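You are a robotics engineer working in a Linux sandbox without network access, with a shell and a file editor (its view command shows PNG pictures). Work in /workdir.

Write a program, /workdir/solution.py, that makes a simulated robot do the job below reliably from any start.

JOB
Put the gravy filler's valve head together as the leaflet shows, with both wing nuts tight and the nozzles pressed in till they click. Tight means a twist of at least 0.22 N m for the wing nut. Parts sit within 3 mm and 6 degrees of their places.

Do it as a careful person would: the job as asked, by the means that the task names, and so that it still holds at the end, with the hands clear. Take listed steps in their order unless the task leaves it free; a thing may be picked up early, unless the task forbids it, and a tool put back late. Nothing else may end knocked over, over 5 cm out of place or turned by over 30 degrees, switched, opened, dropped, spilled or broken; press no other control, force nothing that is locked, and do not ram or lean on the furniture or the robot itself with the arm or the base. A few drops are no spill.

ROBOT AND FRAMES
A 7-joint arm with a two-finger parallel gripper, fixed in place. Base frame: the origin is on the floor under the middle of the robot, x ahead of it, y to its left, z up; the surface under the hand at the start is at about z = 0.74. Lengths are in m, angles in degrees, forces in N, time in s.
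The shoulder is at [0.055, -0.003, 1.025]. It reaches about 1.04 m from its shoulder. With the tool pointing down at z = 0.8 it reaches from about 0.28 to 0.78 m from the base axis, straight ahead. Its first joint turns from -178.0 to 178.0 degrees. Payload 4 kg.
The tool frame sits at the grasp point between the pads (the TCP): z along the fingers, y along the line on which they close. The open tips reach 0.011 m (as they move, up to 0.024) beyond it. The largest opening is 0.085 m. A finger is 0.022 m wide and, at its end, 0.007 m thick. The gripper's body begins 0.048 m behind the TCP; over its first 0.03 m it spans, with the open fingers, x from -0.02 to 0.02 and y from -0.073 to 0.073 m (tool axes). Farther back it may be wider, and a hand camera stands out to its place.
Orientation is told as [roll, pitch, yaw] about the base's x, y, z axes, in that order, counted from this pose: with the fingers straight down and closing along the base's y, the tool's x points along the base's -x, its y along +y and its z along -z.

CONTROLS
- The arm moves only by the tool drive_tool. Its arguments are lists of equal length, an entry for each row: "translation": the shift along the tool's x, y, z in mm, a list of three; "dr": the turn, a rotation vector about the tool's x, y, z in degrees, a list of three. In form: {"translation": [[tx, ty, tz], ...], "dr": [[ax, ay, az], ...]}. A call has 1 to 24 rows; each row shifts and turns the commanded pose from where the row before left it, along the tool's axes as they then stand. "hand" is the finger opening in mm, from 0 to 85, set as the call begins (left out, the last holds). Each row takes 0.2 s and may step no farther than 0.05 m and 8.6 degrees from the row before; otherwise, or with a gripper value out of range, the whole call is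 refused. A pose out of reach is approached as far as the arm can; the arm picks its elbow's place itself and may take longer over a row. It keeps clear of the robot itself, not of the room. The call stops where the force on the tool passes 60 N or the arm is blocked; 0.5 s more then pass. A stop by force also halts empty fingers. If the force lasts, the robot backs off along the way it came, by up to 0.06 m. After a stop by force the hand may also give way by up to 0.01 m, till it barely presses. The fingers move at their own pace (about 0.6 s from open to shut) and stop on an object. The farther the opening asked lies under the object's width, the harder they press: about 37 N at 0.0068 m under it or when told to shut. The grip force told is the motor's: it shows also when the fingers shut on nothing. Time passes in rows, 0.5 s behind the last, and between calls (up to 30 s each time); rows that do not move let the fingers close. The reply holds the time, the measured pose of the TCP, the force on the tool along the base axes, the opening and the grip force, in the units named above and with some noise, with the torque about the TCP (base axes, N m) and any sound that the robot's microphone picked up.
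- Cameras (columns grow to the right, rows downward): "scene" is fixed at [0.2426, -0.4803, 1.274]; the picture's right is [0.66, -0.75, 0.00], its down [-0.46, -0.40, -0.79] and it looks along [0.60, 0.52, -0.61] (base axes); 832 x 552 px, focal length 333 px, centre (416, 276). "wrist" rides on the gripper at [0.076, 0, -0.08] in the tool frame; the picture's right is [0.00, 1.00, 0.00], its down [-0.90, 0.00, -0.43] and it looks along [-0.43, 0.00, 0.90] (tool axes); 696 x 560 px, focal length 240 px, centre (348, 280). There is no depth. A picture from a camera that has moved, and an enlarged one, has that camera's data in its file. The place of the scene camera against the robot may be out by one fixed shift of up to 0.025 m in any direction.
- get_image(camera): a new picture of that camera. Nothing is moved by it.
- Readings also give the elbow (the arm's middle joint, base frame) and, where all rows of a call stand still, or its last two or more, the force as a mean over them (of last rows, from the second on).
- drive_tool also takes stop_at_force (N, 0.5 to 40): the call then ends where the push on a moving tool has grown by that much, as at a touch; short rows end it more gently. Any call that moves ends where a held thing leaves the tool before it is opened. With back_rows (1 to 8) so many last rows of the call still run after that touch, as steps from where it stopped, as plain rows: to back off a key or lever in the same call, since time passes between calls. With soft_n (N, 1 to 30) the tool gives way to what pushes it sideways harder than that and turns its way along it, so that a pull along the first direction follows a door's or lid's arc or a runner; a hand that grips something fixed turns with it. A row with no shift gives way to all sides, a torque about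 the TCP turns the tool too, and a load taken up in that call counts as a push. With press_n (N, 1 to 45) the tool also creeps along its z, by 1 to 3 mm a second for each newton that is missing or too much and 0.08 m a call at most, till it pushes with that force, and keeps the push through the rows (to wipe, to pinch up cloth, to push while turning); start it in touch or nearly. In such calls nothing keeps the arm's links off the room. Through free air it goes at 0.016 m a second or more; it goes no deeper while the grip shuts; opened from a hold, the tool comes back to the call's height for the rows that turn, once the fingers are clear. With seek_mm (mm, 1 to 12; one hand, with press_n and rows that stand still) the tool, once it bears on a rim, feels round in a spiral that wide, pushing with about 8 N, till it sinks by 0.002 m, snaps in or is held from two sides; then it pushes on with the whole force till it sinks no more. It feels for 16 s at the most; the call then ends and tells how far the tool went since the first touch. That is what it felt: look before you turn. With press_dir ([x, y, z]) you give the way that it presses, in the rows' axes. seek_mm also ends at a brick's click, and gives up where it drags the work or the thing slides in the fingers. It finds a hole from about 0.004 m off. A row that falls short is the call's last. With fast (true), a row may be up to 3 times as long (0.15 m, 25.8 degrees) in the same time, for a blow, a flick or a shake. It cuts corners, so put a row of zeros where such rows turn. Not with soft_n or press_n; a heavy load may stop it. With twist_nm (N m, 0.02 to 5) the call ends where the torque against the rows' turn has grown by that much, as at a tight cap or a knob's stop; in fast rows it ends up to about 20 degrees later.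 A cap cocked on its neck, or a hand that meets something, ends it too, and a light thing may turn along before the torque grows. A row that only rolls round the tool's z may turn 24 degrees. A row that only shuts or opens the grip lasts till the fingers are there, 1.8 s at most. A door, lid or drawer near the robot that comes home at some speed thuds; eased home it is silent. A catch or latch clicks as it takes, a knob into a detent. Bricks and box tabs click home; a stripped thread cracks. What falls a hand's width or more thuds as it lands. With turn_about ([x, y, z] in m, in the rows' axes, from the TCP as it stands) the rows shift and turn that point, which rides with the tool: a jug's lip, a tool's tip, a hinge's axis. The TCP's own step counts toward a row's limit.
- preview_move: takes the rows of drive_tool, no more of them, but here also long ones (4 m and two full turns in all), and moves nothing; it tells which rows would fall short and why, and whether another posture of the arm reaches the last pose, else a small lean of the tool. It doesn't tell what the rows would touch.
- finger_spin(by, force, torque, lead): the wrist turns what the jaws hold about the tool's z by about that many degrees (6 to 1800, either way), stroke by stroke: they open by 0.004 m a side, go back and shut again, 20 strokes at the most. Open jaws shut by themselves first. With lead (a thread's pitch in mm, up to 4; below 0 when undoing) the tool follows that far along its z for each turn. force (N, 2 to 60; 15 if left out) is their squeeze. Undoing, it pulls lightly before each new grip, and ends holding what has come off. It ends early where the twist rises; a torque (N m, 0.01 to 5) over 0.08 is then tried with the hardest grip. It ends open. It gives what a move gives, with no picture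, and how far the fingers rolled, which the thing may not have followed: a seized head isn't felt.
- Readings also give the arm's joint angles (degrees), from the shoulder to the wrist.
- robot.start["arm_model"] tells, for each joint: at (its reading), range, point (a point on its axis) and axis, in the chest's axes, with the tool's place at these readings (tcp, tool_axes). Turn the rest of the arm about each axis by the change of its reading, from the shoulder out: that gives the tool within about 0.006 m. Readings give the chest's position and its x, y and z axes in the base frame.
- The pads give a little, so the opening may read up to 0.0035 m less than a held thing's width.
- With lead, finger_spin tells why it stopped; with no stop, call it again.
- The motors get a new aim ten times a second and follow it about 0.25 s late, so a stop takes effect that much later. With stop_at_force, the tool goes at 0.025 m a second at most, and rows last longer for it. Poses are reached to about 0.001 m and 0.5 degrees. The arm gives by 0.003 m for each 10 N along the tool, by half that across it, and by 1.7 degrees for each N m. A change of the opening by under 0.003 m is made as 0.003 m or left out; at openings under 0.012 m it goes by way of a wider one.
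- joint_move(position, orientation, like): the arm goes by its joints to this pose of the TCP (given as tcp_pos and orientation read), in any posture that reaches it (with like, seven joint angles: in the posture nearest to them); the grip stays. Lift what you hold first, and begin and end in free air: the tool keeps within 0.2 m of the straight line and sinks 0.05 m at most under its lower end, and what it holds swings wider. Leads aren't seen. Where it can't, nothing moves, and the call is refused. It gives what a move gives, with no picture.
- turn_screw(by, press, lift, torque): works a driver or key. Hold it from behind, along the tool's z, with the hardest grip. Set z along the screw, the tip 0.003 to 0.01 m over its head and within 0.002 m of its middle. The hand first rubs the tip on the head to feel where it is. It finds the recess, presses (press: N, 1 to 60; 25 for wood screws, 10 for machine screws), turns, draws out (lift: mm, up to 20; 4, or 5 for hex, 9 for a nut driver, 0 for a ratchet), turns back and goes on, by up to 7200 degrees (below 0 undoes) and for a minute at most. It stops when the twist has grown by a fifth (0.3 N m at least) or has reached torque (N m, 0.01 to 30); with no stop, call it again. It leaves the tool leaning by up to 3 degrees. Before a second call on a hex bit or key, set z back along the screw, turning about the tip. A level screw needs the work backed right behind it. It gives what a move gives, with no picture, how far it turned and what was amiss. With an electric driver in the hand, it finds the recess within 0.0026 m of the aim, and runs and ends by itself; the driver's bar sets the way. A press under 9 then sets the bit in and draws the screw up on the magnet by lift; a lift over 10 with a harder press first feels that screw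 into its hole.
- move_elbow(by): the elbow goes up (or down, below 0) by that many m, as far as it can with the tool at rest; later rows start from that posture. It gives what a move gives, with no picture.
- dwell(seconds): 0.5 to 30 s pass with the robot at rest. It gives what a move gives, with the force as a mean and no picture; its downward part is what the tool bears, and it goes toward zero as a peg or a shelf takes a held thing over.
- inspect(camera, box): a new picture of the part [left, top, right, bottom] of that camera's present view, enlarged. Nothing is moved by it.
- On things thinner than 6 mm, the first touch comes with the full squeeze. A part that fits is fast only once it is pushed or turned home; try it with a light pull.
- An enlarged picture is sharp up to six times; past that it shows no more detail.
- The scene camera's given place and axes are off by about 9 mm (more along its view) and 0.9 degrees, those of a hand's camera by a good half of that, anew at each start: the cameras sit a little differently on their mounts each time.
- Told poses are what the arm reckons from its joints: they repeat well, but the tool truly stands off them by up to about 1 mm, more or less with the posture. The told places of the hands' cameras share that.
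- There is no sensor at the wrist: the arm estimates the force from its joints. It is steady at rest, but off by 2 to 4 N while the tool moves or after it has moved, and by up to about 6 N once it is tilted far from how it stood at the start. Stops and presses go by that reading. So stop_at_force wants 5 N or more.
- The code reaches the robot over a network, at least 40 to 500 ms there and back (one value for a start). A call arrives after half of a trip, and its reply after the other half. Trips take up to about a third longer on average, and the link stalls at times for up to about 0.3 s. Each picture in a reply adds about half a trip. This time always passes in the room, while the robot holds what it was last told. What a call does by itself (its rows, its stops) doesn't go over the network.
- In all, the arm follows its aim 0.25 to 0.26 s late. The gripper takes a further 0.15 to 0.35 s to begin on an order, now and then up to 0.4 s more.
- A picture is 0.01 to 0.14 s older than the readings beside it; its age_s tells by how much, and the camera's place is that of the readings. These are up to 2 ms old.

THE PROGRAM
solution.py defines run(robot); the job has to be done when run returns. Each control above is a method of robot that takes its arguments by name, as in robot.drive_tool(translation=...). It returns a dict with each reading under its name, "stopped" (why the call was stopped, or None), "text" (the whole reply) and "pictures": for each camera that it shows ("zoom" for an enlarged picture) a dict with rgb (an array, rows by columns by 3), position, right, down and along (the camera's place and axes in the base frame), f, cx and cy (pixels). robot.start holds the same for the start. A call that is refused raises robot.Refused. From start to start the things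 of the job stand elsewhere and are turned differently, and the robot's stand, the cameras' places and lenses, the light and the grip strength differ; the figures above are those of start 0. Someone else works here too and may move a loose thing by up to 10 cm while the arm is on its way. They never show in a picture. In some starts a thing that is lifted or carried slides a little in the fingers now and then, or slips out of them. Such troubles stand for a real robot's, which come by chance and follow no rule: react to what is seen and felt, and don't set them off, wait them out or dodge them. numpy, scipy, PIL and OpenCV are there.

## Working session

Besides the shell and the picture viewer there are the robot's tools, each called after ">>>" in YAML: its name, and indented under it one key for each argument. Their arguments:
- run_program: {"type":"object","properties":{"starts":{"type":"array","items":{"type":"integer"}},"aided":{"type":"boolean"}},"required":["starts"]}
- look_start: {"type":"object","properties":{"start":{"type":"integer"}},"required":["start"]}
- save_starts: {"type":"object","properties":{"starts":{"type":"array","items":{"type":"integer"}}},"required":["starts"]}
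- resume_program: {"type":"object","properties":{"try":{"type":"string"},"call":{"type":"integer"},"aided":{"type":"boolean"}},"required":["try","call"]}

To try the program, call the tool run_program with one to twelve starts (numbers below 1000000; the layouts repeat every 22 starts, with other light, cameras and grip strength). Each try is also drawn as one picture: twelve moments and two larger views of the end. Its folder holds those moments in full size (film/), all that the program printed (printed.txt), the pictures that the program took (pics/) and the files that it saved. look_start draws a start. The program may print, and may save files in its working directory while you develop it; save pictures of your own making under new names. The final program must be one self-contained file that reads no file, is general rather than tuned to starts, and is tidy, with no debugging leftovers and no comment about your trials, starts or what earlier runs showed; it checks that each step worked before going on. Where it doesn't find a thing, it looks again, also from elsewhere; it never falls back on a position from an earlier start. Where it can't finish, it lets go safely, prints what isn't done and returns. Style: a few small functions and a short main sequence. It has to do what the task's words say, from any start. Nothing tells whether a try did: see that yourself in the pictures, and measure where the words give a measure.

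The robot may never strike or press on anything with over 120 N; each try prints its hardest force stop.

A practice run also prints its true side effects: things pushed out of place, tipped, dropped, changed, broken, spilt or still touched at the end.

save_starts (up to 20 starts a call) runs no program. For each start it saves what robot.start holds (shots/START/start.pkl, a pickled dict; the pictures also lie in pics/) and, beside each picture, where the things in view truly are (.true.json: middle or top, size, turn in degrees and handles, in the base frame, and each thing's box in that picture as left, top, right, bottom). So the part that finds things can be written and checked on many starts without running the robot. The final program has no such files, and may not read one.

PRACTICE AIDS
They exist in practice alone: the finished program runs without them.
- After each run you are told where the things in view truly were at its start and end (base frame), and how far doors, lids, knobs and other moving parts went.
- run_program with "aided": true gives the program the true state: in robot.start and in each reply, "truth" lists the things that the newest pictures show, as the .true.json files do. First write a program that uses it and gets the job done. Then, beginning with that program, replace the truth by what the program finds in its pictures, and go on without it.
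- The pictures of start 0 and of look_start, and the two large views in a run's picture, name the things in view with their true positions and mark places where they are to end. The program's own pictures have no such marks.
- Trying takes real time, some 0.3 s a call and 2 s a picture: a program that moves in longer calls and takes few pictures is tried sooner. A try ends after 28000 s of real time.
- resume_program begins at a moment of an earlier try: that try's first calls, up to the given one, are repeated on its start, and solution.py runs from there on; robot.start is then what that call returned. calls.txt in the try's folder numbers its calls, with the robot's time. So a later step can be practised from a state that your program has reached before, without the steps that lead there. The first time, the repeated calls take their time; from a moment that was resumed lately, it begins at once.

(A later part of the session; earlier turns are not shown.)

```bash
cd /workdir; cat src/70_plan.py src/80_moves.py
```

```text
# ---------------------------------------------------------------- choosing grips

@dataclass(eq=False)
class Grip:
    """The tool's pose in a part's frame."""
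    G: np.ndarray
    kind: Kind
    waist: Waist
    weakness: float = 0.0

    def corners(self):
        """The corners of the barely open hand, in the part's frame."""
        boxes = fingers(self.waist.width, FITS[-1][0]) + PALM
        return np.float32(apply(self.G, [corner for box in boxes for corner in itertools.product(*box)]))


@dataclass(eq=False)
class Stop:
    """One end of a move: the part's pose, the fingers' opening, and what speaks against it."""
    T: np.ndarray = None
    opening: float = 0.0
    cost: float = np.inf


@dataclass(eq=False)
class Move:
    grip: Grip = None
    start: Stop = None
    end: Stop = None
    cost: float = np.inf


@functools.cache
def grips(kind):
    """The grips that put enough of the pads on a waist of the part, and none on a wider place."""
    found = []
    for waist in kind.waists:
        T, tip, half = pose(waist.R, waist.middle), fingertip(waist.width), waist.length / 2
        line, cloud = np.outer(np.arange(0.25 - half, half, 0.5), Z), apply(inv(T), kind.shape.cloud)
        wider = cloud[np.abs(np.abs(cloud[:, 1]) - waist.width / 2 - 8) < 7]
        limit = 0 if kind.round and waist.rough else 90 if kind.reversible else 135 if kind.leans else 45
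        for pitch, roll, aside, depth in itertools.product(
                np.arange(-limit, limit + 1, 7.5), (0, 180)[:1 + waist.rough], (0, -3.5, 3.5, -7, 7, -8.5, 8.5),
                np.arange(4 - half, 14, max(1.5, half / 5))):
            G = pose(turn(Y, pitch) @ DOWN @ turn(Z, roll)) @ pose(p=(aside, 0, depth - tip))
            on_pad, fouls = (np.minimum(11 - np.abs(P[:, 0]), tip - P[:, 2])
                             for P in (apply(inv(G), line), apply(inv(G), wider)))
            covered = 0.5 * np.clip(on_pad / 3, 0, 1).sum()
            if covered > 3.4 and np.all(fouls < -1.5):
                found.append(Grip(T @ G, kind, waist, waist.weakness + 6 / min(covered, 16) + abs(aside) / 20))
    return found


def box_points(boxes, step):
    """Points all over some boxes."""
    grids = [np.stack(np.meshgrid(*(np.linspace(a, b, 2 + int(abs(b - a) / step)) for a, b in box)), -1) for box in boxes]
    return np.concatenate([grid[~ndimage.binary_erosion(np.ones(grid.shape[:3]))] for grid in grids])


@functools.cache
def hand_points(width, stroke):
    """Points all over the hand, as each finger opens from this width by `stroke`; and on the open pads alone."""
    boxes = fingers(width, stroke)
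    return (np.concatenate([box_points(boxes[:4], 4), box_points(boxes[4:] + PALM + FITTINGS, 10)]),
            box_points(fingers(width + 2 * stroke)[:4], 3))


def way_out(T):
    """The most nearly upward direction that runs along the pads."""
    return unit(Z - T[..., :3, 1] * T[..., 2, 1:2])


def strain(tools):
    """How awkward these tool poses are; infinite where the arm can't take them."""
    tilt, cant = np.degrees([np.arccos(np.clip(-tools[..., 2, 2], -1, 1)), np.arcsin(np.clip(tools[..., 2, 1], -1, 1))])
    left, down = np.zeros(tilt.shape), (tilt < 66) & (np.abs(cant) < 47)
    left[down] = slack(tools[down])
    left[left > 0] = np.minimum(left[left > 0], 5 + slack(raised(tools[left > 0], HOVER)))
    return np.where(left > 0, (tilt / 60) ** 2 + (cant / 25) ** 2 + np.clip(1 - left / 15, 0, 1), np.inf)


def awkwardness(choices, poses, relief):
    """For each grip and each pose of its part, the strain; infinite also where a corner of the hand fouls something."""
    G = np.array([grip.G for grip in choices]).reshape(-1, 1, 4, 4)
    costs = np.concatenate([strain(poses @ some) for some in np.array_split(G, 1 + len(G) * len(poses) // 40000)])
    for grip, row in zip(choices, costs):
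        able = np.flatnonzero(row < np.inf)
        row[able[relief.headroom(apply(poses[able], grip.corners)) < 2]] = np.inf
    return costs


def repeats(tools, failures):
    """A cost for tool poses that are like those of tries that failed."""
    return sum(np.clip(2 - apart(tools, T) / 25, 0, 2) for T in failures if gap(tools, T).min() < 50)


def clear(grip, T, stroke, relief):
    """Whether the hand gets to and from a part at T without touching it or anything else."""
    tool, (hand, pads) = T @ grip.G, hand_points(grip.waist.width, stroke)
    out, hand = way_out(tool), apply(tool, hand)
    if any(relief.headroom(hand + far * out) < 2 for far in (0, 12, 28, 50)):
        return False
    swept = apply(grip.G, pads) + np.arange(0, 30, 4)[:, None, None] * (out @ T[:3, :3])
    return not grip.kind.shape.holds(swept, -1).any()


def roomiest(grip, poses, costs, reliefs, limit=99):
    """Of these poses of the part, the best for the grip that leaves the hand clear and costs under `limit`."""
    best = Stop()
    for (stroke, _, cost), relief in zip(FITS, reliefs):
        for i in np.argsort(costs):
            if costs[i] + cost >= min(best.cost, limit):
                break
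            if clear(grip, poses[i], stroke, relief):
                best = Stop(poses[i], grip.waist.width + 2 * stroke, costs[i] + cost)
    return best


def goals(kind, places):
    """Every pose in which such a part fills one of the places, and a cost of nothing for each."""
    turns = spun(np.eye(4), 30, 180 if kind is NUTS else 1)
    poses = np.concatenate([kind.alike(T @ R) for T in places for R in turns])
    return poses, np.zeros(len(poses))


def parking(bench, part, places, reliefs):
    """Poses on free spots for a part that has to be taken anew, and what the way on from each costs."""
    kind, options = part.kind, []
    for spot, (tilt, extra) in itertools.product(bench.free_spots(part), kind.parks):
        for T in shifted(kind.postures(tilt)[::2], spot):
            rest = T if tilt > 45 else shifted(pose(turn(Z, heading(T[:3, 0]))) @ kind.postures(0)[0], spot)
            onward = plan(Thing(kind.shape, rest, kind), *goals(kind, places), reliefs, bench.failures)
            options += [(like, 1.5 + extra + min(onward.cost, 9)) for like in kind.alike(T)]
    return np.array([T for T, _ in options]).reshape(-1, 4, 4), np.array([cost for _, cost in options])


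def plan(part, poses, costs, reliefs, failures):
    """The best move of a part to one of the poses, unlike the tries that failed."""
    choices, sources, best = grips(part.kind), part.kind.alike(part.T), Move()
    picks = awkwardness(choices, sources, reliefs[-1]) + np.array([[grip.weakness] for grip in choices])
    picks += repeats(sources @ np.array([grip.G for grip in choices])[:, None], failures)
    usable = np.flatnonzero(picks.min(1) < np.inf)
    puts = awkwardness([choices[i] for i in usable], poses, reliefs[-1]) + costs
    puts[np.ix_(np.array([choices[i].waist.rough for i in usable], bool), costs == 0)] = np.inf
    cheapest = puts.min(1, initial=np.inf)
    for n in np.argsort(picks[usable].min(1) + cheapest):
        grip = choices[usable[n]]
        start = roomiest(grip, sources, picks[usable[n]], reliefs, min(best.cost, 99) - cheapest[n])
        end = roomiest(grip, poses, puts[n], reliefs, min(best.cost, 99) - start.cost)
        if end.cost < np.inf:
            best = Move(grip, start, end, start.cost + end.cost)
    return best


def next_move(bench, part, places):
    """The best move of a part straight into a place, or else to where it can be taken anew."""
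    reliefs = bench.reliefs(part)
    move = plan(part, *goals(part.kind, places), reliefs, bench.failures)
    if move.cost < 5:
        return move
    aside = plan(part, *parking(bench, part, places, reliefs), reliefs, bench.failures)
    return aside if aside.cost < move.cost else move


def drag_shifts(bench, part, places):
    """Level shifts that are open to a hemmed-in or distant part: those after which it can be taken, else the most freeing."""
    relief, cloud = bench.relief(0, [part, bench.low[-1]] if part.kind is COVERS else [part]), part.cloud[::5]
    reliefs = bench.reliefs(part)
    low, tall = (ndimage.distance_transform_edt(relief.map < cloud[:, 2].min() + height) for height in (3, 35))

    def overlap(shift):
        return np.sum(cloud[:, 2] < relief.height(cloud + shift) - 2)

    def gain(shift):
        cells, far = relief.cells(cloud + shift), np.hypot(*(part.p + shift)[:2])
        return min(low[cells].min(), 30) + min(tall[cells].min(), 80) - 0.5 * max(far, 680)

    def cost(shift):
        T = shifted(part.T, shift)
        T = raised(T, max(0, -reliefs[-1].headroom(apply(T, part.shape.cloud))) * (part.kind is COVERS))
        poses, costs = (T[None], np.ones(1)) if part.kind.parks else goals(part.kind, places)
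        return min(plan(Thing(part.shape, T, part.kind), poses, costs, reliefs, []).cost, 20) - gain(shift) / 15

    shifts = [shift for far in (20, 40) for shift in polar(far, np.arange(0, 360, 20))
              if all(overlap(share * shift) <= overlap(0) + 2 for share in (0.15, 0.3, 0.6, 1))]
    return sorted(shifts, key=cost)


def drag_plan(bench, part, places):
    """A pose with the shut fingers on top of the part, and a shift to draw it by; or None."""
    own, relief, hand = Relief(bench.table, [part], 0), bench.relief(2, [part]), hand_points(0, 0)[0]
    tools = np.array([hand_pose(heading(part.p) + yaw, tilt) @ pose(p=(x, y, -fingertip(0)))
                      for yaw in range(-135, 136, 15) for tilt in range(-30, 51, 10)
                      for x in range(-12, 13, 4) for y in (-8, -4, 0, 4, 8)])
    tools = shifted(tools, np.r_[part.p[:2], part.cloud[:, 2].max()])
    costs = strain(tools) + spacing(apply(tools, [fingertip(0) * Z])[:, 0], part.p) / 8 + repeats(tools, bench.failures)
    for shift in drag_shifts(bench, part, places)[:6]:
        for T in tools[np.argsort(costs)[:np.sum(costs < np.inf)]]:
            points = apply(T, hand)
            gaps = points[:, 2] - own.height(points)
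            T, points, touch = raised(T, -gaps.min()), points - gaps.min() * Z, points[gaps < gaps.min() + 1]
            if (own.height(touch).min() > bench.table + 6 and min(slack(T), slack(shifted(T, shift))) > 0
                    and all(relief.headroom(points + share * shift) > 2 for share in (0, 0.3, 0.6, 1))):
                return T, shift


# ---------------------------------------------------------------- handling parts

def close_up(camera, T, shape):
    """A picture filled by a part at T, from where the hand is."""
    far = gap(camera.arm.T @ camera.mount, T)
    return camera.shoot(T[:3, 3], np.clip(far / (1.2 * shape.radius + 18), 1, 6))


def take(bench, grip, start):
    """Pick up the part that was seen at the start of a move; gives its pose in the tool's frame, or None."""
    arm, kind = bench.arm, grip.kind
    out = way_out(start.T @ grip.G)
    if arm.travel(shifted(start.T @ grip.G, HOVER * out), hand=start.opening):
        return None
    view = close_up(bench.camera, start.T, kind.shape)
    T = refine([view], kind.shape, start.T, (2, 1.3, 0.9, 0.6), (10, 10, 60, 1e5, 1e5, 1e4))
    if agreement(view, kind.shape, T) < 0.25:
        return None
    tool = T @ grip.G
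    if not (arm.ease(shifted(tool, 12 * out)) or arm.ease(tool, 3)) or gap(arm.T, tool) < 2:
        hold = shifted(inv(grip.G), (inv(arm.T) @ tool)[:3, 3] * (1, 0, 1))
        arm.grip(grip.waist.width - 9)
        if abs(arm.width - grip.waist.width) < 2.5 and not arm.go(shifted(arm.aim, HOVER * out), stride=5, stop_at_force=20):
            return hold
    arm.grip(start.opening)
    arm.go(shifted(tool, HOVER * out))


def in_hand(camera, kind, hold):
    """The held part's pose in the tool's frame as the camera shows it, or None."""
    view = close_up(camera, camera.arm.T @ hold, kind.shape)

    def fit(x, z, pitch):
        guess = view.tool @ pose(turn(Y, pitch) @ hold[:3, :3], hold[:3, 3] + (x, 0, z))
        T = refine([view], kind.shape, guess, firm=(1, 3, 1, 1e6, 100, 1e6), axes=view.tool[:3, :3])
        return agreement(view, kind.shape, T), T

    score, T = fit(0, 0, 0)
    if score < 0.45:
        slid = max((fit(*slide) for slide in itertools.product((0, -5, 5), (0, -4, 4, 8), (0, -15, 15))), key=first)
        score, T = slid if slid[0] > score + 0.12 else (score, T)
    seen = inv(view.tool) @ T
    seen[1, 3] = hold[1, 3]
    return None if score < 0.24 else seen if apart(seen, hold) > 4 else blend(hold, seen, 0.5)


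def let_go(arm, opening):
    """Stop pressing, open the fingers and rise."""
    arm.go(arm.T)
    arm.grip(opening)
    arm.go(raised(arm.aim, HOVER), stride=15)


def set_down(bench, hold, end):
    """Lower the held part onto the table at the end of a move and let go of it; tells whether it got there."""
    arm, tool = bench.arm, end.T @ inv(hold)
    if arm.travel(raised(tool, HOVER)):
        return False
    arm.ease(raised(tool, 8)) or arm.ease(raised(tool, -3), 1.5, 5)
    let_go(arm, end.opening)
    return True


def insert(bench, kind, hold, end):
    """Slide the held part down into its place, feeling for it if it catches; tells whether it got there."""
    arm, tool = bench.arm, end.T @ inv(hold)

    def short():
        return arm.T[2, 3] - tool[2, 3]

    arm.ease(raised(tool, kind.entry + 5)) or arm.ease(raised(tool, -1.5), 1.5, 6)
    if 1.5 < short() < kind.entry + 3:
        arm.go(arm.aim, press_n=10, seek_mm=4, press_dir=(-Z @ arm.T[:3, :3]).tolist())
    return short() < 1.5


def in_place(bench, kind, T):
    """Whether the camera, from where the hand is, shows such a part at T."""
    view = close_up(bench.camera, T, kind.shape)
    seen = refine([view], kind.shape, T, (1.3, 0.9, 0.6), (1, 1, 5, 1e3, 1e3, 100))
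    return agreement(view, kind.shape, seen) > 0.25 and gap(seen, T) < 3


def drag(bench, part, places):
    """Draw a part out into the open with the shut fingers on top of it."""
    arm, way = bench.arm, drag_plan(bench, part, places)
    bench.failures.append(way[0] if way else part.T)
    if way and not arm.travel(raised(way[0], HOVER), hand=0):
        arm.ease(raised(way[0], 8)) or arm.ease(raised(way[0], -2.5), 1.5, 9)
        arm.go(shifted(arm.aim, way[1]), stride=4, stop_at_force=25)
        arm.go(raised(arm.aim, HOVER), stride=15)
        part.T = shifted(part.T, 0.7 * way[1])


def deliver(bench, move, hold):
    """Carry the held part over its place, look at it and put it in; tells whether it got there."""
    arm, kind = bench.arm, move.grip.kind
    if arm.travel(raised(move.end.T @ inv(hold), HOVER)):
        return False
    seen = in_hand(bench.camera, kind, hold)
    return seen is not None and insert(bench, kind, seen, move.end)


def way_back(bench, part, move, places):
    """Where to set down a held part that didn't get into its place: on a free spot, else where it came from."""
    reliefs = bench.reliefs(part)
    poses, costs = parking(bench, part, places, reliefs)
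    end = roomiest(move.grip, poses, strain(poses @ move.grip.G) + costs, reliefs)
    return end if end.cost < np.inf else move.start


def advance(bench, part, places):
    """Bring a part into one of the places, or a step nearer to it; tells whether it is seen in a place."""
    arm, move = bench.arm, next_move(bench, part, places)
    if move.cost == np.inf:
        return drag(bench, part, places)
    hold, end = take(bench, move.grip, move.start), move.end
    if hold is None:
        bench.failures.append(move.start.T @ move.grip.G)
        return False
    if any(gap(T, end.T) < 1 for T in places):
        if deliver(bench, move, hold):
            let_go(arm, end.opening)
            part.T = end.T
            return in_place(bench, part.kind, end.T)
        end = way_back(bench, part, move, places)
    for stop in (end, move.start):
        if arm.holding() and set_down(bench, hold, stop):
            part.T = stop.T
            return False
    part.T = arm.T @ hold
    arm.put_down()
    return False


def fills(part, place):
    return gap(part.T, place) < 2.5 and angle(part.T[:3, 2], Z) % (172 if part.kind.reversible else 360) < 8


def fit(bench, kind, places):
    """Bring a part of this kind into each of these places that is still empty."""
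    for _ in range(10 + 6 * len(places)):
        empty = [T for T in places if not any(spacing(part.p, T[:3, 3]) < 5 for part in bench.those(kind))]
        if not empty:
            return
        part = bench.find(kind)
        if any(fills(part, T) for T in empty) or advance(bench, part, empty):
            bench.loose.remove(part)
            bench.fitted.append(part)
        else:
            bench.last_seen[kind] = part.p
    raise Trouble(f"a {kind.name} won't go into its place")
```

```bash
cd /workdir; cat dev/live.py dev/full.py dev/ed.py dev/off.py; ls runs/023_start36 | head -30; ls dev
```

```text
"dev harness: runs src with logging wrappers"
import sys,time,pickle,os; sys.path.insert(0,'/workdir/dev')
import numpy as np, cv2
from util import load,draw
from rec import Rec
def setup(robot):
    m=load(); r=Rec(robot); r.truth={}; LOG=open('log.txt','w'); n=[0]
    def say(*a):
        LOG.write(f"c{r.n} "+' '.join(str(np.round(x,2).tolist() if isinstance(x,(np.ndarray,float,np.floating)) else x) for x in a)+'\n'); LOG.flush()
    m.say=say; m.rec=r
    def note(rep):
        for t in rep.get('truth') or []:
            c=1000*np.array(t['centre']); r.truth={k:v for k,v in r.truth.items() if k[0]!=t['name'] or np.linalg.norm(np.array(k[1])-c)>14}; r.truth[(t['name'],tuple(c))]=t
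    oi=r.inspect
    def insp(**k):
        rep=oi(**k); note(rep); r.last_truth=rep.get('truth') or []; return rep
    r.inspect=insp
    def true(kind,p):
        L=[t for t in r.last_truth if kind.name in t['name']]
        if not L: return ''
        t=min(L,key=lambda t:np.linalg.norm(1000*np.array(t['centre'])-p)); return f"true{(1000*np.array(t['centre'])-p).round(1).tolist()} t{t['tilt']}"
    m.true=true
    def wrap(o,name,after):
        f=getattr(o,name)
        def g(*a,**k):
            t=time.process_time(); res=f(*a,**k); after(res,time.process_time()-t,*a); return res
        setattr(o,name,g)
    tilt=lambda T:int(round(float(m.angle(T[:3,2],m.Z)))); down=lambda T:180-tilt(T)
    def snap(tag,view,items):
        n[0]+=1; cv2.imwrite(f'v{n[0]:03d}_{tag}.jpg',draw(view,items)[...,::-1])
    m.snap=snap; last={}
    wrap(m.Camera,'shoot',lambda v,t,*a:last.update(view=v))
    wrap(m,'agreement',lambda s,t,view,shape,T,*a:last.update(fit=(s,shape,T),best=max(last.get('best',(0,)),(s,shape,T),key=m.first)))
    wrap(m,'close_up',lambda v,t,*a:last.update(cu=v,best=(0,)))
    wrap(m,'calibrate',lambda T,t,*a:say('body',T[:3,3],m.heading(T[:3,0]),f'{t:.0f}s'))
    wrap(m.Bench,'__init__',lambda _,t,b,*a:say('bench',f'{t:.0f}s',[round(x.score,2) for x in (b.leaflet,*b.low)],[(p.kind.name[:3],round(p.score,2)) for k in (*m.SMALL_PARTS,m.COVERS) for p in m.best_first(b.loose) if p.kind is k]))
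    def found(p,t,b,k): say('FIND',k.name,p.p.round(),'t',tilt(p.T),'s',p.score,true(k,p.p),f'{t:.0f}s'); snap('find',last['view'],[(q.shape,q.T,(0,255,0) if q is p else (255,0,255)) for q in b.loose if m.spacing(q.p,p.p)<110]+[(q.shape,q.T,(0,255,255)) for q in b.low])
    wrap(m.Bench,'find',found)
    def planned(x,t,*a): say(' plan',None) if x.grip is None else say(' plan w',x.grip.waist.width,'tilts',down(x.start.T@x.grip.G),down(x.end.T@x.grip.G),'open',x.start.opening,x.end.opening,'cost',x.start.cost,x.end.cost,'to',x.end.T[:3,3].round(),tilt(x.end.T),f'{t:.0f}s')
    wrap(m,'next_move',planned)
    def took(h,t,b,g,st):
        s,shape,T=last['fit']; say(' take',h is not None,'agree',s,'moved',T[:3,3]-st.T[:3,3],'w',b.arm.width); snap('take',last['cu'],[(shape,T)])
    wrap(m,'take',took)
    def inh(h,t,cam,k,h0):
        s,shape,T=last['best']; seen=m.inv(last['cu'].tool)@T; v=m.Rotation.from_matrix(seen[:3,:3]@h0[:3,:3].T).as_rotvec(degrees=True)
        tr=[x for x in r.last_truth if k.name in x['name']]; e=min((m.apply(m.inv(last['cu'].tool),1000*np.array(x['centre']))-h0[:3,3] for x in tr),key=np.linalg.norm,default=np.zeros(0))
        say(' hand',h is not None,'agree',s,'d',(seen-h0)[:3,3].round(1),'pitch',round(v[1],1),'true',e.round(1)); snap('hand',last['cu'],[(shape,T)])
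    wrap(m,'in_hand',inh)
    wrap(m,'insert',lambda ok,t,b,k,h,e:say(' insert',ok,((b.arm.T@h)[:3,3]-e.T[:3,3]).round(1),b.arm.reply['contact_force'],'SEEK' if 'feel' in b.arm.reply['text'] or 'first touch' in b.arm.reply['text'] else ''))
    def inp(ok,t,b,k,T):
        s,shape,S=last['fit']; say(' placed',ok,'agree',s,(S-T)[:3,3].round(1),true(k,T[:3,3])); snap('placed',last['cu'],[(shape,S)])
    wrap(m,'in_place',inp)
    wrap(m,'set_down',lambda ok,t,b,h,e:say(' set down',ok))
    wrap(m,'drag_plan',lambda x,t,*a:say(' DRAG',None if x is None else (down(x[0]),x[1].round().tolist()),f'{t:.0f}s'))
    wrap(m.Arm,'travel',lambda st,t,a,*r_:say(' TRAVEL STOP',st,a.T[:3,3].round()) if st else None)
    wrap(m.Arm,'jump',lambda st,t,a,*r_:say(' jump'))
    wrap(m.Bench,'sweep',lambda st,t,b,tile,*r_:say(' sweep',tile) if len(b.fitted) or b.failures else None)
    def gauged(g,t,b,nut): say(' gauge',g,'at',(nut.p-b.table*m.Z).round(1),'yaw',round(m.heading(nut.T[:3,0])%180),true(m.NUTS,nut.p),true(m.COVERS,[p for p in b.fitted if p.kind is m.COVERS][0].p)); snap('gauge',last['view'],[(nut.shape,nut.T)])
    wrap(m,'gauge',gauged)
    wrap(m,'screw',lambda ok,t,a,nut,d,p:say(' screw',round(d),ok,'yaw',round(m.heading(nut.T[:3,0])%180)))
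    wrap(m,'press',lambda ok,t,b,n:say(' press',ok))
    def save(_,t,b,*a):
        pickle.dump(dict(error=b.camera.error,mount=b.camera.mount,count=b.camera.count,body=b.body.T,leaflet=b.leaflet.T,low=[x.T for x in b.low],aim=b.arm.aim,failures=b.failures,
            loose=[(p.kind.name,p.T,p.score) for p in b.loose],fitted=[(p.kind.name,p.T,p.score) for p in b.fitted]),open(f'state{r.n+r.n0}.pkl','wb'))
    r.n0=0; of=m.Bench.find; m.Bench.find=lambda b,k:(save(0,0,b),of(b,k))[1]; wrap(m,'fit',save); wrap(m,'tighten',save); wrap(m.Bench,'__init__',save)
    return m,r
def restore(m,r,path):
    D=pickle.load(open(path,'rb')); arm=m.Arm(r); arm.aim=D['aim']; cam=object.__new__(m.Camera)
    st=pickle.load(open('/workdir/shots/0/start.pkl','rb')); import json,glob
    d=os.path.dirname(path); js=sorted(glob.glob(d+'/pics/000_wrist.json')); p=json.load(open(js[0])); p['rgb']=st['pictures']['wrist']['rgb']
    cam.arm=arm; cam.whole=m.View(p); cam.error,cam.mount,cam.count=D['error'],D['mount'],D['count']
    b=object.__new__(m.Bench); K={k.name:k for k in (*m.SMALL_PARTS,m.COVERS)}; Th=m.Thing
    b.camera,b.arm,b.body,b.table=cam,arm,Th(m.BODY,D['body']),D['body'][2,3]; b.leaflet=Th(m.LEAFLET,D['leaflet'])
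    b.low=[Th(s,T) for s,T in zip((*m.BOARDS,m.MOUNTING,m.REST),D['low'])]; b.last_seen,b.failures={},D['failures']
    b.loose,b.fitted=([Th(K[n].shape,T,K[n],s) for n,T,s in D[k]] for k in ('loose','fitted'))
    return b
import sys; sys.path.insert(0,'/workdir/dev')
from live import setup
def run(robot):
    m,r=setup(robot)
    try: m.run(r)
    finally:
        import resource,time; m.say('END cpu',round(time.process_time()),'MB',resource.getrusage(0).ru_maxrss//1024)
def sub(f,a,b,n=1):
    f='/workdir/'+f; s=open(f).read(); assert s.count(a)>=1,(f,a); open(f,'w').write(s.replace(a,b,n))
def cut(f,a,b,new):
    f='/workdir/'+f; s=open(f).read(); i=s.index(a); j=s.index(b,i) if b else len(s); open(f,'w').write(s[:i]+new+s[j:])
import sys; sys.path.insert(0,'/workdir/dev')
from util import *
import live
m=load(); globals().update({k:v for k,v in m.__dict__.items() if not k.startswith('__')})
def state(path):
    st=pickle.load(open('/workdir/shots/0/start.pkl','rb'))
    return live.restore(m,types.SimpleNamespace(start=st),'/workdir/runs/'+path+'.pkl')
calls.txt
film
film.png
log.txt
pics
printed.txt
solution.py
state115.pkl
state140.pkl
state166.pkl
state187.pkl
state212.pkl
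state237.pkl
state247.pkl
state278.pkl
state326.pkl
state352.pkl
state377.pkl
state398.pkl
state423.pkl
state449.pkl
state475.pkl
state500.pkl
state526.pkl
state541.pkl
state556.pkl
state571.pkl
state586.pkl
state602.pkl
state618.pkl
__pycache__
ba0.py
ba1.py
base.py
ed.py
full.py
furn.pkl
lay.py
live.py
meas.py
meas2.py
meas3.py
meas4.py
meas5.py
mech0.py
mkfurn.py
mont.py
off.py
rec.py
scanall.sh
see.py
t_body.py
t_cal.py
t_close.py
t_clut.py
t_design.py
t_find.py
t_furn.py
t_ik.py
t_leaf.py
t_miss.py
t_plan.py
t_scan.py
t_top.py
util.py
```

```bash
cd /workdir; sed -n '/FIND cover/,$p' runs/023_start36/log.txt | cut -c1-200 | head -40; ls runs/023_start36/v*.jpg | tail -25 | xargs -n1 basename | tr '\n' ' '
```

```text
c535 FIND cover [624.0, 34.0, 756.0] t 7 s 0.55 true[1.0, 0.4, -2.6] t18 1s
c535  plan None
c535  DRAG (0, [20.0, -35.0, 0.0]) 4s
c550 FIND cover [623.0, 34.0, 754.0] t 18 s 0.7 true[1.8, 0.5, -1.0] t18 1s
c550  plan None
c550  DRAG (0, [20.0, -35.0, 0.0]) 6s
c565 FIND cover [623.0, 33.0, 754.0] t 18 s 0.7 true[1.9, -0.5, -1.1] t18 1s
c565  plan None
c565  DRAG (0, [20.0, -35.0, 0.0]) 6s
c580 FIND cover [623.0, 33.0, 754.0] t 18 s 0.68 true[1.8, -0.4, -1.0] t18 1s
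c580  plan None
c580  DRAG (0, [20.0, -35.0, 0.0]) 6s
c595 FIND cover [624.0, 33.0, 756.0] t 6 s 0.55 true[1.4, -0.2, -2.9] t17 1s
c595  plan None
c595  DRAG (10, [20.0, -35.0, 0.0]) 5s
c612 FIND cover [623.0, 33.0, 754.0] t 17 s 0.68 true[0.8, -0.0, -0.9] t17 1s
c612  plan None
c612  DRAG (10, [20.0, -35.0, 0.0]) 6s
c627 FIND cover [623.0, 33.0, 756.0] t 7 s 0.56 true[0.6, 0.2, -2.6] t17 1s
c627  plan None
c627  DRAG (30, [20.0, -35.0, 0.0]) 5s
c642 FIND cover [624.0, 28.0, 754.0] t 18 s 0.7 true[1.3, 0.2, -0.9] t17 1s
c642  plan None
c642  DRAG (20, [20.0, -35.0, 0.0]) 6s
c657 FIND cover [624.0, 26.0, 754.0] t 17 s 0.71 true[1.8, -0.5, -0.6] t17 1s
c657  plan None
c657  DRAG (30, [20.0, -35.0, 0.0]) 7s
c672 FIND cover [624.0, 25.0, 754.0] t 17 s 0.71 true[1.7, -0.3, -0.7] t17 1s
c672  plan None
c672  DRAG (30, [20.0, -35.0, 0.0]) 6s
c687 FIND cover [624.0, 25.0, 754.0] t 17 s 0.72 true[1.9, -0.3, -0.6] t17 1s
c687  plan None
c687  DRAG (20, [20.0, -35.0, 0.0]) 7s
c702 FIND cover [624.0, 25.0, 754.0] t 17 s 0.73 true[1.8, -0.3, -0.6] t16 1s
c702  plan None
c702  DRAG (40, [20.0, -35.0, 0.0]) 7s
c717 FIND cover [624.0, 25.0, 754.0] t 17 s 0.71 true[1.8, -0.3, -0.8] t16 1s
c717  plan None
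c717  DRAG (20, [20.0, -35.0, 0.0]) 7s
c732 FIND cover [625.0, 25.0, 754.0] t 17 s 0.69 true[1.3, 0.4, -0.7] t16 1s
v052_placed.jpg v053_find.jpg v054_take.jpg v055_hand.jpg v056_placed.jpg v057_find.jpg v058_find.jpg v059_find.jpg v060_find.jpg v061_find.jpg v062_find.jpg v063_find.jpg v064_find.jpg v065_find.jpg v066_find.jpg v067_find.jpg v068_find.jpg v069_find.jpg v070_find.jpg v071_find.jpg v072_take.jpg v073_hand.jpg v074_find.jpg v075_take.jpg v076_hand.jpg 
```

```bash
cd /workdir; for s in 36 26 42 34 46 30 31 39 29 44; do echo == $s; grep -E "take False|insert False|placed False|hand False|DRAG|TRAVEL|sweep|SEEK|set down False|press False|END" runs/023_start$s/log.txt | cut -c1-130 | awk '{c[$2" "$3]++} END{for(k in c) printf "%s x%d; ", k, c[k]; print ""}' | cut -c1-400; grep -c FIND runs/023_start$s/log.txt; done
```

```text
== 36
DRAG (10, x2; DRAG (40, x1; DRAG (0, x4; sweep [-285, x1; sweep [95, x3; take False x1; END cpu x1; DRAG (20, x4; sweep [-95, x3; insert False x1; hand False x1; DRAG (30, x3; 
32
== 26
sweep [475, x2; set down x1; sweep [95, x3; take False x6; sweep [-285, x6; TRAVEL STOP x3; END cpu x1; DRAG (20, x4; sweep [-95, x7; sweep [-475, x1; sweep [285, x5; 
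33
== 42
sweep [-285, x4; take False x1; END cpu x1; sweep [-95, x1; sweep [-475, x5; 
19
== 34
END cpu x1; DRAG (20, x1; 
24
== 46
insert True x2; END cpu x1; 
23
== 30
insert True x1; DRAG (40, x1; END cpu x1; DRAG (50, x1; 
26
== 31
insert True x3; DRAG (40, x6; take False x1; END cpu x1; insert False x1; DRAG (50, x6; 
39
== 39
DRAG (0, x1; sweep [-285, x1; take False x3; END cpu x1; sweep [-95, x2; DRAG (30, x2; 
30
== 29
insert True x3; sweep [-285, x2; take False x2; END cpu x1; sweep [-475, x1; 
25
== 44
insert True x1; sweep [95, x1; set down x1; sweep [-285, x5; TRAVEL STOP x2; END cpu x1; sweep [-95, x6; sweep [-475, x3; 
25
```

```bash
cd /workdir; sed -n '/c732 FIND cover/,$p' runs/023_start36/log.txt | cut -c1-200; cat dev/mont.py; head -5 runs/023_start36/log.txt | cut -c1-500; python dev/mont.py 2 1 runs/023_start36/v057_find.jpg runs/023_start36/v071_find.jpg runs/023_start36/v072_take.jpg runs/023_start36/v073_hand.jpg
```

```text
c732 FIND cover [625.0, 25.0, 754.0] t 17 s 0.69 true[1.3, 0.4, -0.7] t16 1s
c732  plan None
c732  DRAG (20, [20.0, -35.0, 0.0]) 6s
c747 FIND cover [631.0, 6.0, 754.0] t 8 s 0.58 true[1.4, 0.2, -2.0] t15 1s
c747  plan w 48 tilts 8 0 open 52 60 cost 5.15 0.0 to [549.0, 50.0, 836.0] 0 1s
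c755  take True agree 0.59 moved [-0.29, 0.04, -0.03] w 48.4
c759  hand False agree 0.17 d [-0.4, 0.1, 7.8] pitch -15.2 true [-9.9, 1.2, 31.5]
c766  set down True
c775 FIND cover [634.0, 8.0, 747.0] t 1 s 0.67 true[1.3, 0.0, -1.2] t0 1s
c775  plan w 48 tilts 1 0 open 60 60 cost 2.83 0.0 to [549.0, 50.0, 836.0] 0 0s
c783  take True agree 0.74 moved [0.14, 0.13, -0.01] w 48.0
c788  hand True agree 0.64 d [-0.9, 0.2, -0.1] pitch -0.5 true [-1.0, 0.4, 1.5]
c791  insert False [-1.2, 1.4, 6.5] [-1.2, -0.2, 2.3] SEEK
c799  set down True
c801 END cpu 229 MB 354
import sys,glob
from PIL import Image, ImageDraw
def mont(fs,out,cols=3,scale=1.0):
    ims=[Image.open(f).convert('RGB') if isinstance(f,str) else Image.fromarray(f) for f in fs]
    w=int(max(i.width for i in ims)*scale);h=int(max(i.height for i in ims)*scale)
    rows=(len(ims)+cols-1)//cols
    W=Image.new('RGB',(w*cols,h*rows))
    for i,(m,f) in enumerate(zip(ims,fs)):
        m=m.resize((int(m.width*scale),int(m.height*scale)),Image.LANCZOS)
        ImageDraw.Draw(m).text((3,3),f.split('/')[-1] if isinstance(f,str) else str(i),fill=(255,0,255))
        W.paste(m,((i%cols)*w,(i//cols)*h))
    W.save(out)
if __name__=='__main__':
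    mont(sys.argv[3:],'/workdir/pics/m1.png',int(sys.argv[1]),float(sys.argv[2]))
c1  jump
c31 body [548.58, 49.55, 740.71] -90.03 9s
c115 bench 29s [0.94, 0.86, 0.88, 1.0, 0.26] [('val', 0.76), ('val', 0.75), ('val', 0.54), ('pop', 0.6), ('pop', 0.59), ('pop', 0.39), ('pop', 0.26), ('spr', 0.53), ('spr', 0.48), ('sig', 0.6), ('sig', 0.52), ('sig', 0.52), ('sig', 0.45), ('sig', 0.35), ('sig', 0.34), ('sig', 0.33), ('sig', 0.3), ('sig', 0.29), ('sig', 0.29), ('sig', 0.28), ('sig', 0.27), ('sig', 0.27), ('win', 0.64), ('win', 0.49), ('win', 0.29), ('noz', 0.69), ('noz', 0.69), ('noz', 0.66), ('cov', 0.61)]
c121 FIND valve seat [587.0, 267.0, 770.0] t 0 s 0.8 true[1.2, 0.5, -0.7] t0 5s
c121  plan w 30 tilts 0 0 open 42 42 cost 0.92 0.0 to [549.0, 106.0, 782.0] 0 1s
```

View /workdir/pics/m1.png

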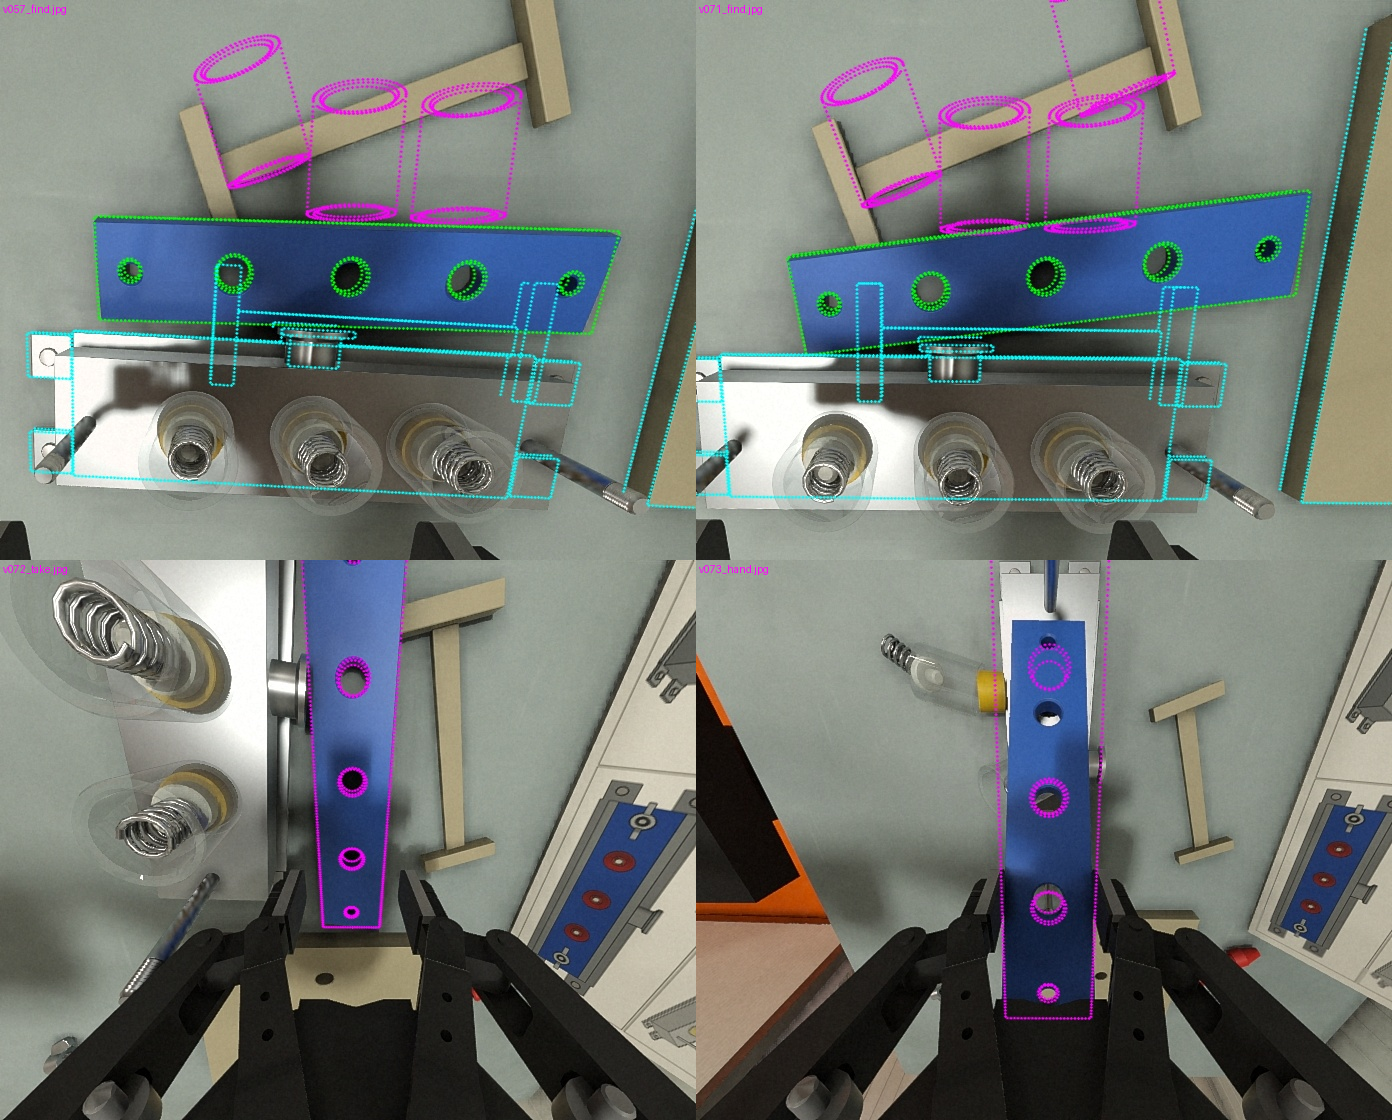

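```bash
cd /workdir; grep -il crack runs/023_start*/trace.txt; grep -v -E " gauge| screw| press|placed True|hand True|insert True" runs/023_start31/log.txt | cut -c1-130 | awk '/DRAG|False|None/{f=3} {if(f>0||/FIND/)print; f--}' | cut -c1-110 | sed -n '1,75p'
```

```text
c121 FIND valve seat [722.0, 105.0, 751.0] t 0 s 0.84 true[-0.8, -0.6, -0.2] t180 3s
c147 FIND valve seat [479.0, 223.0, 755.0] t 90 s 0.79 true[-0.2, -0.5, -0.2] t90 3s
c168 FIND valve seat [451.0, 249.0, 751.0] t 0 s 0.83  1s
c194 FIND valve seat [493.0, 339.0, 755.0] t 90 s 0.8  2s
c215 FIND valve seat [450.0, 310.0, 751.0] t 0 s 0.79  1s
c240 FIND poppet [689.0, 95.0, 759.0] t 0 s 0.7  1s
c266 FIND poppet [619.0, 426.0, 753.0] t 62 s 0.7  2s
c291 FIND poppet [895.0, 223.0, 759.0] t 0 s 0.71 true[-0.4, 0.4, -0.2] t0 3s
c317 FIND spring [698.0, 396.0, 753.0] t 0 s 0.68 true[-1.0, 0.7, 0.4] t0 2s
c343 FIND spring [669.0, 349.0, 771.0] t 0 s 0.73 true[0.3, 0.5, 0.4] t0 2s
c368 FIND spring [526.0, 131.0, 753.0] t 0 s 0.7 true[-0.4, 1.0, 0.4] t0 1s
c393 FIND sight tube [738.0, -490.0, 765.0] t 0 s 0.85 true[-0.5, 0.6, 0.3] t0 3s
c418 FIND sight tube [470.0, -444.0, 760.0] t 90 s 0.93 true[-0.0, -0.1, -0.2] t90 2s
c443 FIND sight tube [672.0, -84.0, 760.0] t 90 s 0.73 true[0.3, 0.2, -0.2] t90 3s
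c465 FIND sight tube [449.0, 311.0, 760.0] t 90 s 0.88 true[-0.6, 0.1, -0.2] t90 2s
c479  insert False [0.7, -8.4, 48.5] [0.7, -1.2, 0.7] 
c487  set down True
c493 FIND sight tube [488.0, -175.0, 765.0] t 0 s 0.88 true[-0.7, -0.3, 0.3] t0 2s
c522 FIND cover [738.0, -66.0, 759.0] t 2 s 0.72 true[-0.6, -0.5, -0.7] t0 1s
c547 FIND wing nut [527.0, -331.0, 768.0] t 90 s 0.68 true[-0.0, -0.4, -0.7] t90 3s
c572 FIND wing nut [662.0, -193.0, 750.0] t 90 s 0.69 true[0.0, 0.1, -0.7] t90 4s
c581  take False agree 0.76 moved [0.12, 0.02, 0.0] w 54.3
c587 FIND wing nut [660.0, -197.0, 750.0] t 90 s 0.7 true[-0.5, -0.0, -0.7] t90 2s
c587  plan w 10.3 tilts 21 8 open 18.3 22.3 cost 2.9 8.79 to [470.0, -190.0, 750.0] 90 19s
c608 FIND wing nut [475.0, -189.0, 750.0] t 90 s 0.75 true[-0.2, -0.3, -0.7] t90 2s
c630 FIND wing nut [446.0, 315.0, 753.0] t 0 s 0.8 true[0.1, 0.0, -0.7] t0 1s
c938 FIND nozzle [909.0, -329.0, 753.0] t 90 s 0.87 true[-499.4, 223.4, -0.7] t90 2s
c938  plan None
c938  DRAG (40, [-20.0, -35.0, 0.0]) 3s
c950 FIND nozzle [490.0, -54.0, 753.0] t 90 s 0.8 true[-80.2, -51.9, -0.7] t90 2s
c950  plan w 25 tilts 0 0 open 37 37 cost 0.43 4.16 to [470.0, 90.0, 753.0] 90 8s
c971 FIND nozzle [476.0, 87.0, 753.0] t 90 s 0.84 true[-66.2, -193.5, -0.7] t90 2s
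c1003 FIND nozzle [907.0, -331.0, 753.0] t 90 s 0.9 true[-497.4, 224.7, -0.7] t90 4s
c1003  plan None
c1003  DRAG (50, [-20.0, -35.0, 0.0]) 3s
c1021 FIND nozzle [907.0, -331.0, 753.0] t 90 s 0.89 true[-497.5, 224.8, -0.7] t90 4s
c1021  plan None
c1021  DRAG (40, [-20.0, -35.0, 0.0]) 3s
c1033 FIND nozzle [411.0, -105.0, 753.0] t 90 s 0.84 true[-0.5, -0.6, -0.7] t90 2s
c1033  plan w 25 tilts 30 60 open 37 37 cost 0.72 1.0 to [600.0, -50.0, 860.0] 0 0s
c1064 FIND nozzle [907.0, -331.0, 753.0] t 90 s 0.9 true[-307.4, 280.8, 109.3] t1 4s
c1064  plan None
c1064  DRAG (50, [-20.0, -35.0, 0.0]) 3s
c1082 FIND nozzle [907.0, -331.0, 753.0] t 90 s 0.87 true[-307.4, 280.8, 109.3] t1 3s
c1082  plan None
c1082  DRAG (40, [-20.0, -35.0, 0.0]) 3s
c1100 FIND nozzle [907.0, -331.0, 753.0] t 90 s 0.88 true[-307.2, 280.6, 109.3] t1 4s
c1100  plan None
c1100  DRAG (50, [-20.0, -35.0, 0.0]) 3s
c1118 FIND nozzle [907.0, -331.0, 753.0] t 90 s 0.9 true[-307.5, 280.9, 109.3] t1 4s
c1118  plan None
c1118  DRAG (50, [-20.0, -35.0, 0.0]) 3s
c1136 FIND nozzle [908.0, -331.0, 753.0] t 90 s 0.92 true[-308.0, 281.5, 109.3] t1 4s
c1136  plan None
c1136  DRAG (50, [-20.0, -35.0, 0.0]) 3s
c1154 FIND nozzle [908.0, -331.0, 753.0] t 90 s 0.87 true[-308.0, 281.4, 109.3] t1 4s
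c1154  plan None
c1154  DRAG (40, [-20.0, -35.0, 0.0]) 3s
c1166 FIND nozzle [902.0, -340.0, 753.0] t 108 s 0.79 true[-302.0, 289.7, 109.3] t1 2s
c1166  plan None
c1166  DRAG (40, [-20.0, -35.0, 0.0]) 3s
c1184 FIND nozzle [902.0, -340.0, 753.0] t 108 s 0.7 true[-302.1, 289.9, 109.3] t1 4s
c1184  plan None
c1184  DRAG (50, [-20.0, -35.0, 0.0]) 3s
c1202 FIND nozzle [902.0, -340.0, 753.0] t 108 s 0.78 true[-302.4, 289.9, 109.3] t1 4s
c1202  plan None
c1202  DRAG (40, [-20.0, -35.0, 0.0]) 4s
c1220 FIND nozzle [908.0, -336.0, 753.0] t 109 s 0.79 true[-307.7, 286.4, 109.3] t1 4s
c1220  plan w 16 tilts 42 22 open 24 28 cost 7.24 4.42 to [470.0, 90.0, 753.0] 90 8s
c1242 FIND nozzle [473.0, 91.0, 753.0] t 90 s 0.82 true[127.4, -141.0, 109.3] t1 2s
```

```bash
cd /workdir; sed -n '120,180p' runs/023_start26/log.txt | grep -v sweep | cut -c1-130; grep -B3 -A2 "TRAVEL STOP" runs/023_start{26,44}/log.txt -h | cut -c1-200 | head -40
```

```text
c656  take True agree 0.72 moved [0.14, -0.26, 0.0] w 47.9
c660  hand True agree 0.63 d [-0.2, -0.7, 0.2] pitch -0.4 true [-0.1, 1.2, 0.9]
c662  insert True [0.7, -0.2, 0.2] [-2.0, 0.2, 4.0] 
c667  placed True agree 0.65 [0.5, -0.5, -0.5] true[2.2, -0.3, -0.8] t0
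c673 FIND wing nut [564.0, -112.0, 750.0] t 90 s 0.67 true[0.8, -0.5, -1.2] t90 1s
c673  plan w 42.3 tilts 38 52 open 54.3 54.3 cost 2.02 0.77 to [549.0, 156.0, 862.0] 0 2s
c681  take True agree 0.45 moved [0.03, -0.1, -0.0] w 42.3
c686  hand True agree 0.76 d [-0.8, -0.2, -0.6] pitch 0.8 true [-0.8, -0.5, 0.3]
c688  insert True [0.3, -0.6, -0.5] [2.2, -1.1, 3.5] 
c693  placed True agree 0.76 [0.6, -0.1, -0.1] true[1.3, -0.3, -0.8] t0
c699 FIND wing nut [753.0, -367.0, 750.0] t 90 s 0.7 true[1.6, -1.8, -1.3] t90 2s
c699  plan None
c699  DRAG (20, [-31.0, -26.0, 0.0]) 3s
c717 FIND wing nut [753.0, -367.0, 750.0] t 90 s 0.58 true[1.5, -1.7, -1.2] t90 5s
c717  plan None
c717  DRAG (20, [-20.0, -35.0, 0.0]) 3s
c735 FIND wing nut [755.0, -368.0, 750.0] t 90 s 0.59 true[1.3, -2.0, -1.3] t90 5s
c735  plan None
c735  DRAG (20, [-31.0, -26.0, 0.0]) 3s
c753 FIND wing nut [755.0, -369.0, 750.0] t 90 s 0.61 true[0.9, -1.0, -1.2] t90 5s
c753  plan None
c753  DRAG (20, [-31.0, -26.0, 0.0]) 3s
c765 FIND wing nut [748.0, -376.0, 750.0] t 90 s 0.7 true[1.8, -1.3, -1.3] t90 2s
c765  plan w 14 tilts 47 30 open 22 26 cost 4.76 9.02 to [399.0, 370.0, 750.0] 90 19s
c773  take True agree 0.38 moved [-0.15, -0.17, -0.0] w 13.9
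c774  TRAVEL STOP stopped in row 11: the held thing left the tool; the commanded pose is now the measured one [766.0, -76.0, 930.0
c774  set down False
c802 FIND wing nut [787.0, 71.0, 753.0] t 73 s 0.44 true[1.7, -0.0, -1.4] t73 11s
c802  plan w 10.3 tilts 15 61 open 16.3 22.3 cost 3.74 4.13 to [399.0, 370.0, 756.0] 22 19s
c811  take False agree 0.55 moved [0.02, 0.06, -0.01] w 16.0
c817 FIND wing nut [787.0, 71.0, 753.0] t 74 s 0.43 true[1.8, -0.3, -1.4] t73 2s
c817  plan w 10.3 tilts 12 54 open 14.3 22.3 cost 4.6 3.9 to [399.0, 370.0, 756.0] 22 19s
c826  take False agree 0.61 moved [0.12, -0.04, 0.01] w 13.9
c832 FIND wing nut [787.0, 71.0, 753.0] t 74 s 0.42 true[1.6, -0.1, -1.3] t73 2s
c832  plan w 10.3 tilts 15 61 open 16.3 22.3 cost 5.7 4.13 to [399.0, 370.0, 756.0] 22 19s
c841  take False agree 0.53 moved [0.02, 0.1, -0.01] w 16.0
c847 FIND wing nut [788.0, 71.0, 753.0] t 74 s 0.42 true[1.2, -0.0, -1.3] t73 2s
c847  plan w 10.3 tilts 14 54 open 14.3 22.3 cost 6.88 3.9 to [399.0, 370.0, 756.0] 22 19s
c856  take False agree 0.57 moved [-0.08, 0.0, -0.0] w 13.9
c862 FIND wing nut [787.0, 71.0, 753.0] t 74 s 0.42 true[2.2, -0.3, -1.4] t73 2s
c862  plan w 10.3 tilts 14 47 open 14.3 22.3 cost 7.29 3.71 to [399.0, 370.0, 756.0] 22 18s
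c871  take False agree 0.35 moved [0.1, 0.1, -0.01] w 13.9
c877 FIND wing nut [788.0, 71.0, 753.0] t 74 s 0.42 true[1.4, -0.0, -1.4] t73 2s
c877  plan w 14 tilts 17 7 open 26 26 cost 3.84 8.79 to [399.0, 370.0, 750.0] 90 19s
c885  take True agree 0.36 moved [-0.02, -0.0, -0.0] w 13.9
c892  set down True
c898 FIND wing nut [398.0, 372.0, 750.0] t 90 s 0.71 true[1.2, 0.4, -1.3] t90 2s
c898  plan w 10.3 tilts 19 54 open 22.3 22.3 cost 2.38 3.9 to [399.0, 370.0, 756.0] 22 20s
c906  take True agree 0.73 moved [-0.07, 0.06, -0.01] w 11.2
c913  set down True
c919 FIND wing nut [403.0, 368.0, 753.0] t 0 s 0.74 true[1.5, 0.4, -1.3] t0 1s
c919  plan w 18.7 tilts 0 0 open 30.7 30.7 cost 0.71 0.0 to [549.0, -56.0, 862.0] 0 0s
c927  take True agree 0.74 moved [-0.06, -0.07, 0.01] w 18.9
c931  hand True agree 0.82 d [-0.2, -0.3, -0.1] pitch -0.5 true [-0.2, 0.6, 1.0]
c933  insert True [0.7, -0.4, 0.1] [-0.9, -1.0, 5.2] 
c938  placed True agree 0.74 [0.1, -0.5, 0.1] true[1.1, -0.3, -0.8] t0
c342 FIND spring [467.0, 244.0, 749.0] t 90 s 0.39 true[2.1, 0.1, -0.4] t90 2s
c342  plan w 17.4 tilts 38 52 open 29.4 25.4 cost 1.17 1.27 to [549.0, 50.0, 815.0] 0 0s
c350  take True agree 0.67 moved [-0.0, 0.05, 0.0] w 18.0
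c351  TRAVEL STOP stopped in row 11: the held thing left the tool; the commanded pose is now the measured one [503.0, 185.0, 930.0]
c361  sweep [-95, -30, 15]
c364  sweep [-95, -190, 15]
--
c498 FIND sight tube [567.0, -390.0, 765.0] t 0 s 0.82 true[1.1, -1.2, -0.3] t0 5s
c498  plan w 40 tilts 0 0 open 52 52 cost 0.38 0.0 to [549.0, 106.0, 805.0] 0 1s
c506  take True agree 0.55 moved [0.2, -0.65, 0.01] w 39.9
c507  TRAVEL STOP stopped in row 18: the held thing left the tool; the commanded pose is now the measured one [624.0, -160.0, 933.0]
c520 FIND sight tube [771.0, -257.0, 765.0] t 0 s 0.84 true[1.5, -1.0, -0.3] t0 4s
c520  plan w 40 tilts 8 8 open 52 52 cost 0.39 0.02 to [549.0, 106.0, 805.0] 0 0s
--
c765 FIND wing nut [748.0, -376.0, 750.0] t 90 s 0.7 true[1.8, -1.3, -1.3] t90 2s
c765  plan w 14 tilts 47 30 open 22 26 cost 4.76 9.02 to [399.0, 370.0, 750.0] 90 19s
c773  take True agree 0.38 moved [-0.15, -0.17, -0.0] w 13.9
c774  TRAVEL STOP stopped in row 11: the held thing left the tool; the commanded pose is now the measured one [766.0, -76.0, 930.0]
c774  set down False
c784  sweep [95, 290, 15]
--
c222 FIND poppet [461.0, 183.0, 759.0] t 0 s 0.7 true[-0.2, 0.5, -0.2] t0 1s
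c222  plan w 24 tilts 0 0 open 36 36 cost 1.09 0.0 to [550.0, -1.0, 797.0] 0 1s
c230  take True agree 0.71 moved [-0.03, 0.07, 0.01] w 23.7
c231  TRAVEL STOP stopped in row 14: the held thing left the tool; the commanded pose is now the measured one [496.0, 134.0, 929.0]
c244 FIND poppet [442.0, 84.0, 759.0] t 0 s 0.7 true[-0.6, 0.4, -0.2] t0 3s
c244  plan w 24 tilts 0 0 open 36 36 cost 1.09 0.0 to [550.0, -1.0, 797.0] 0 1s
--
c917 FIND nozzle [441.0, -17.0, 753.0] t 90 s 0.76 true[235.4, -158.2, -0.7] t90 2s
c917  plan w 25 tilts 8 8 open 37 37 cost 0.44 4.18 to [420.0, 99.0, 753.0] 90 8s
c925  take True agree 0.78 moved [-0.18, 0.14, -0.0] w 24.8
c926  TRAVEL STOP stopped in row 4: the held thing left the tool; the commanded pose is now the measured one [436.0, -9.0, 928.0]
c926  set down False
c940 FIND nozzle [676.0, -175.0, 753.0] t 90 s 0.72 true[-0.4, 0.5, -0.6] t90 4s
```

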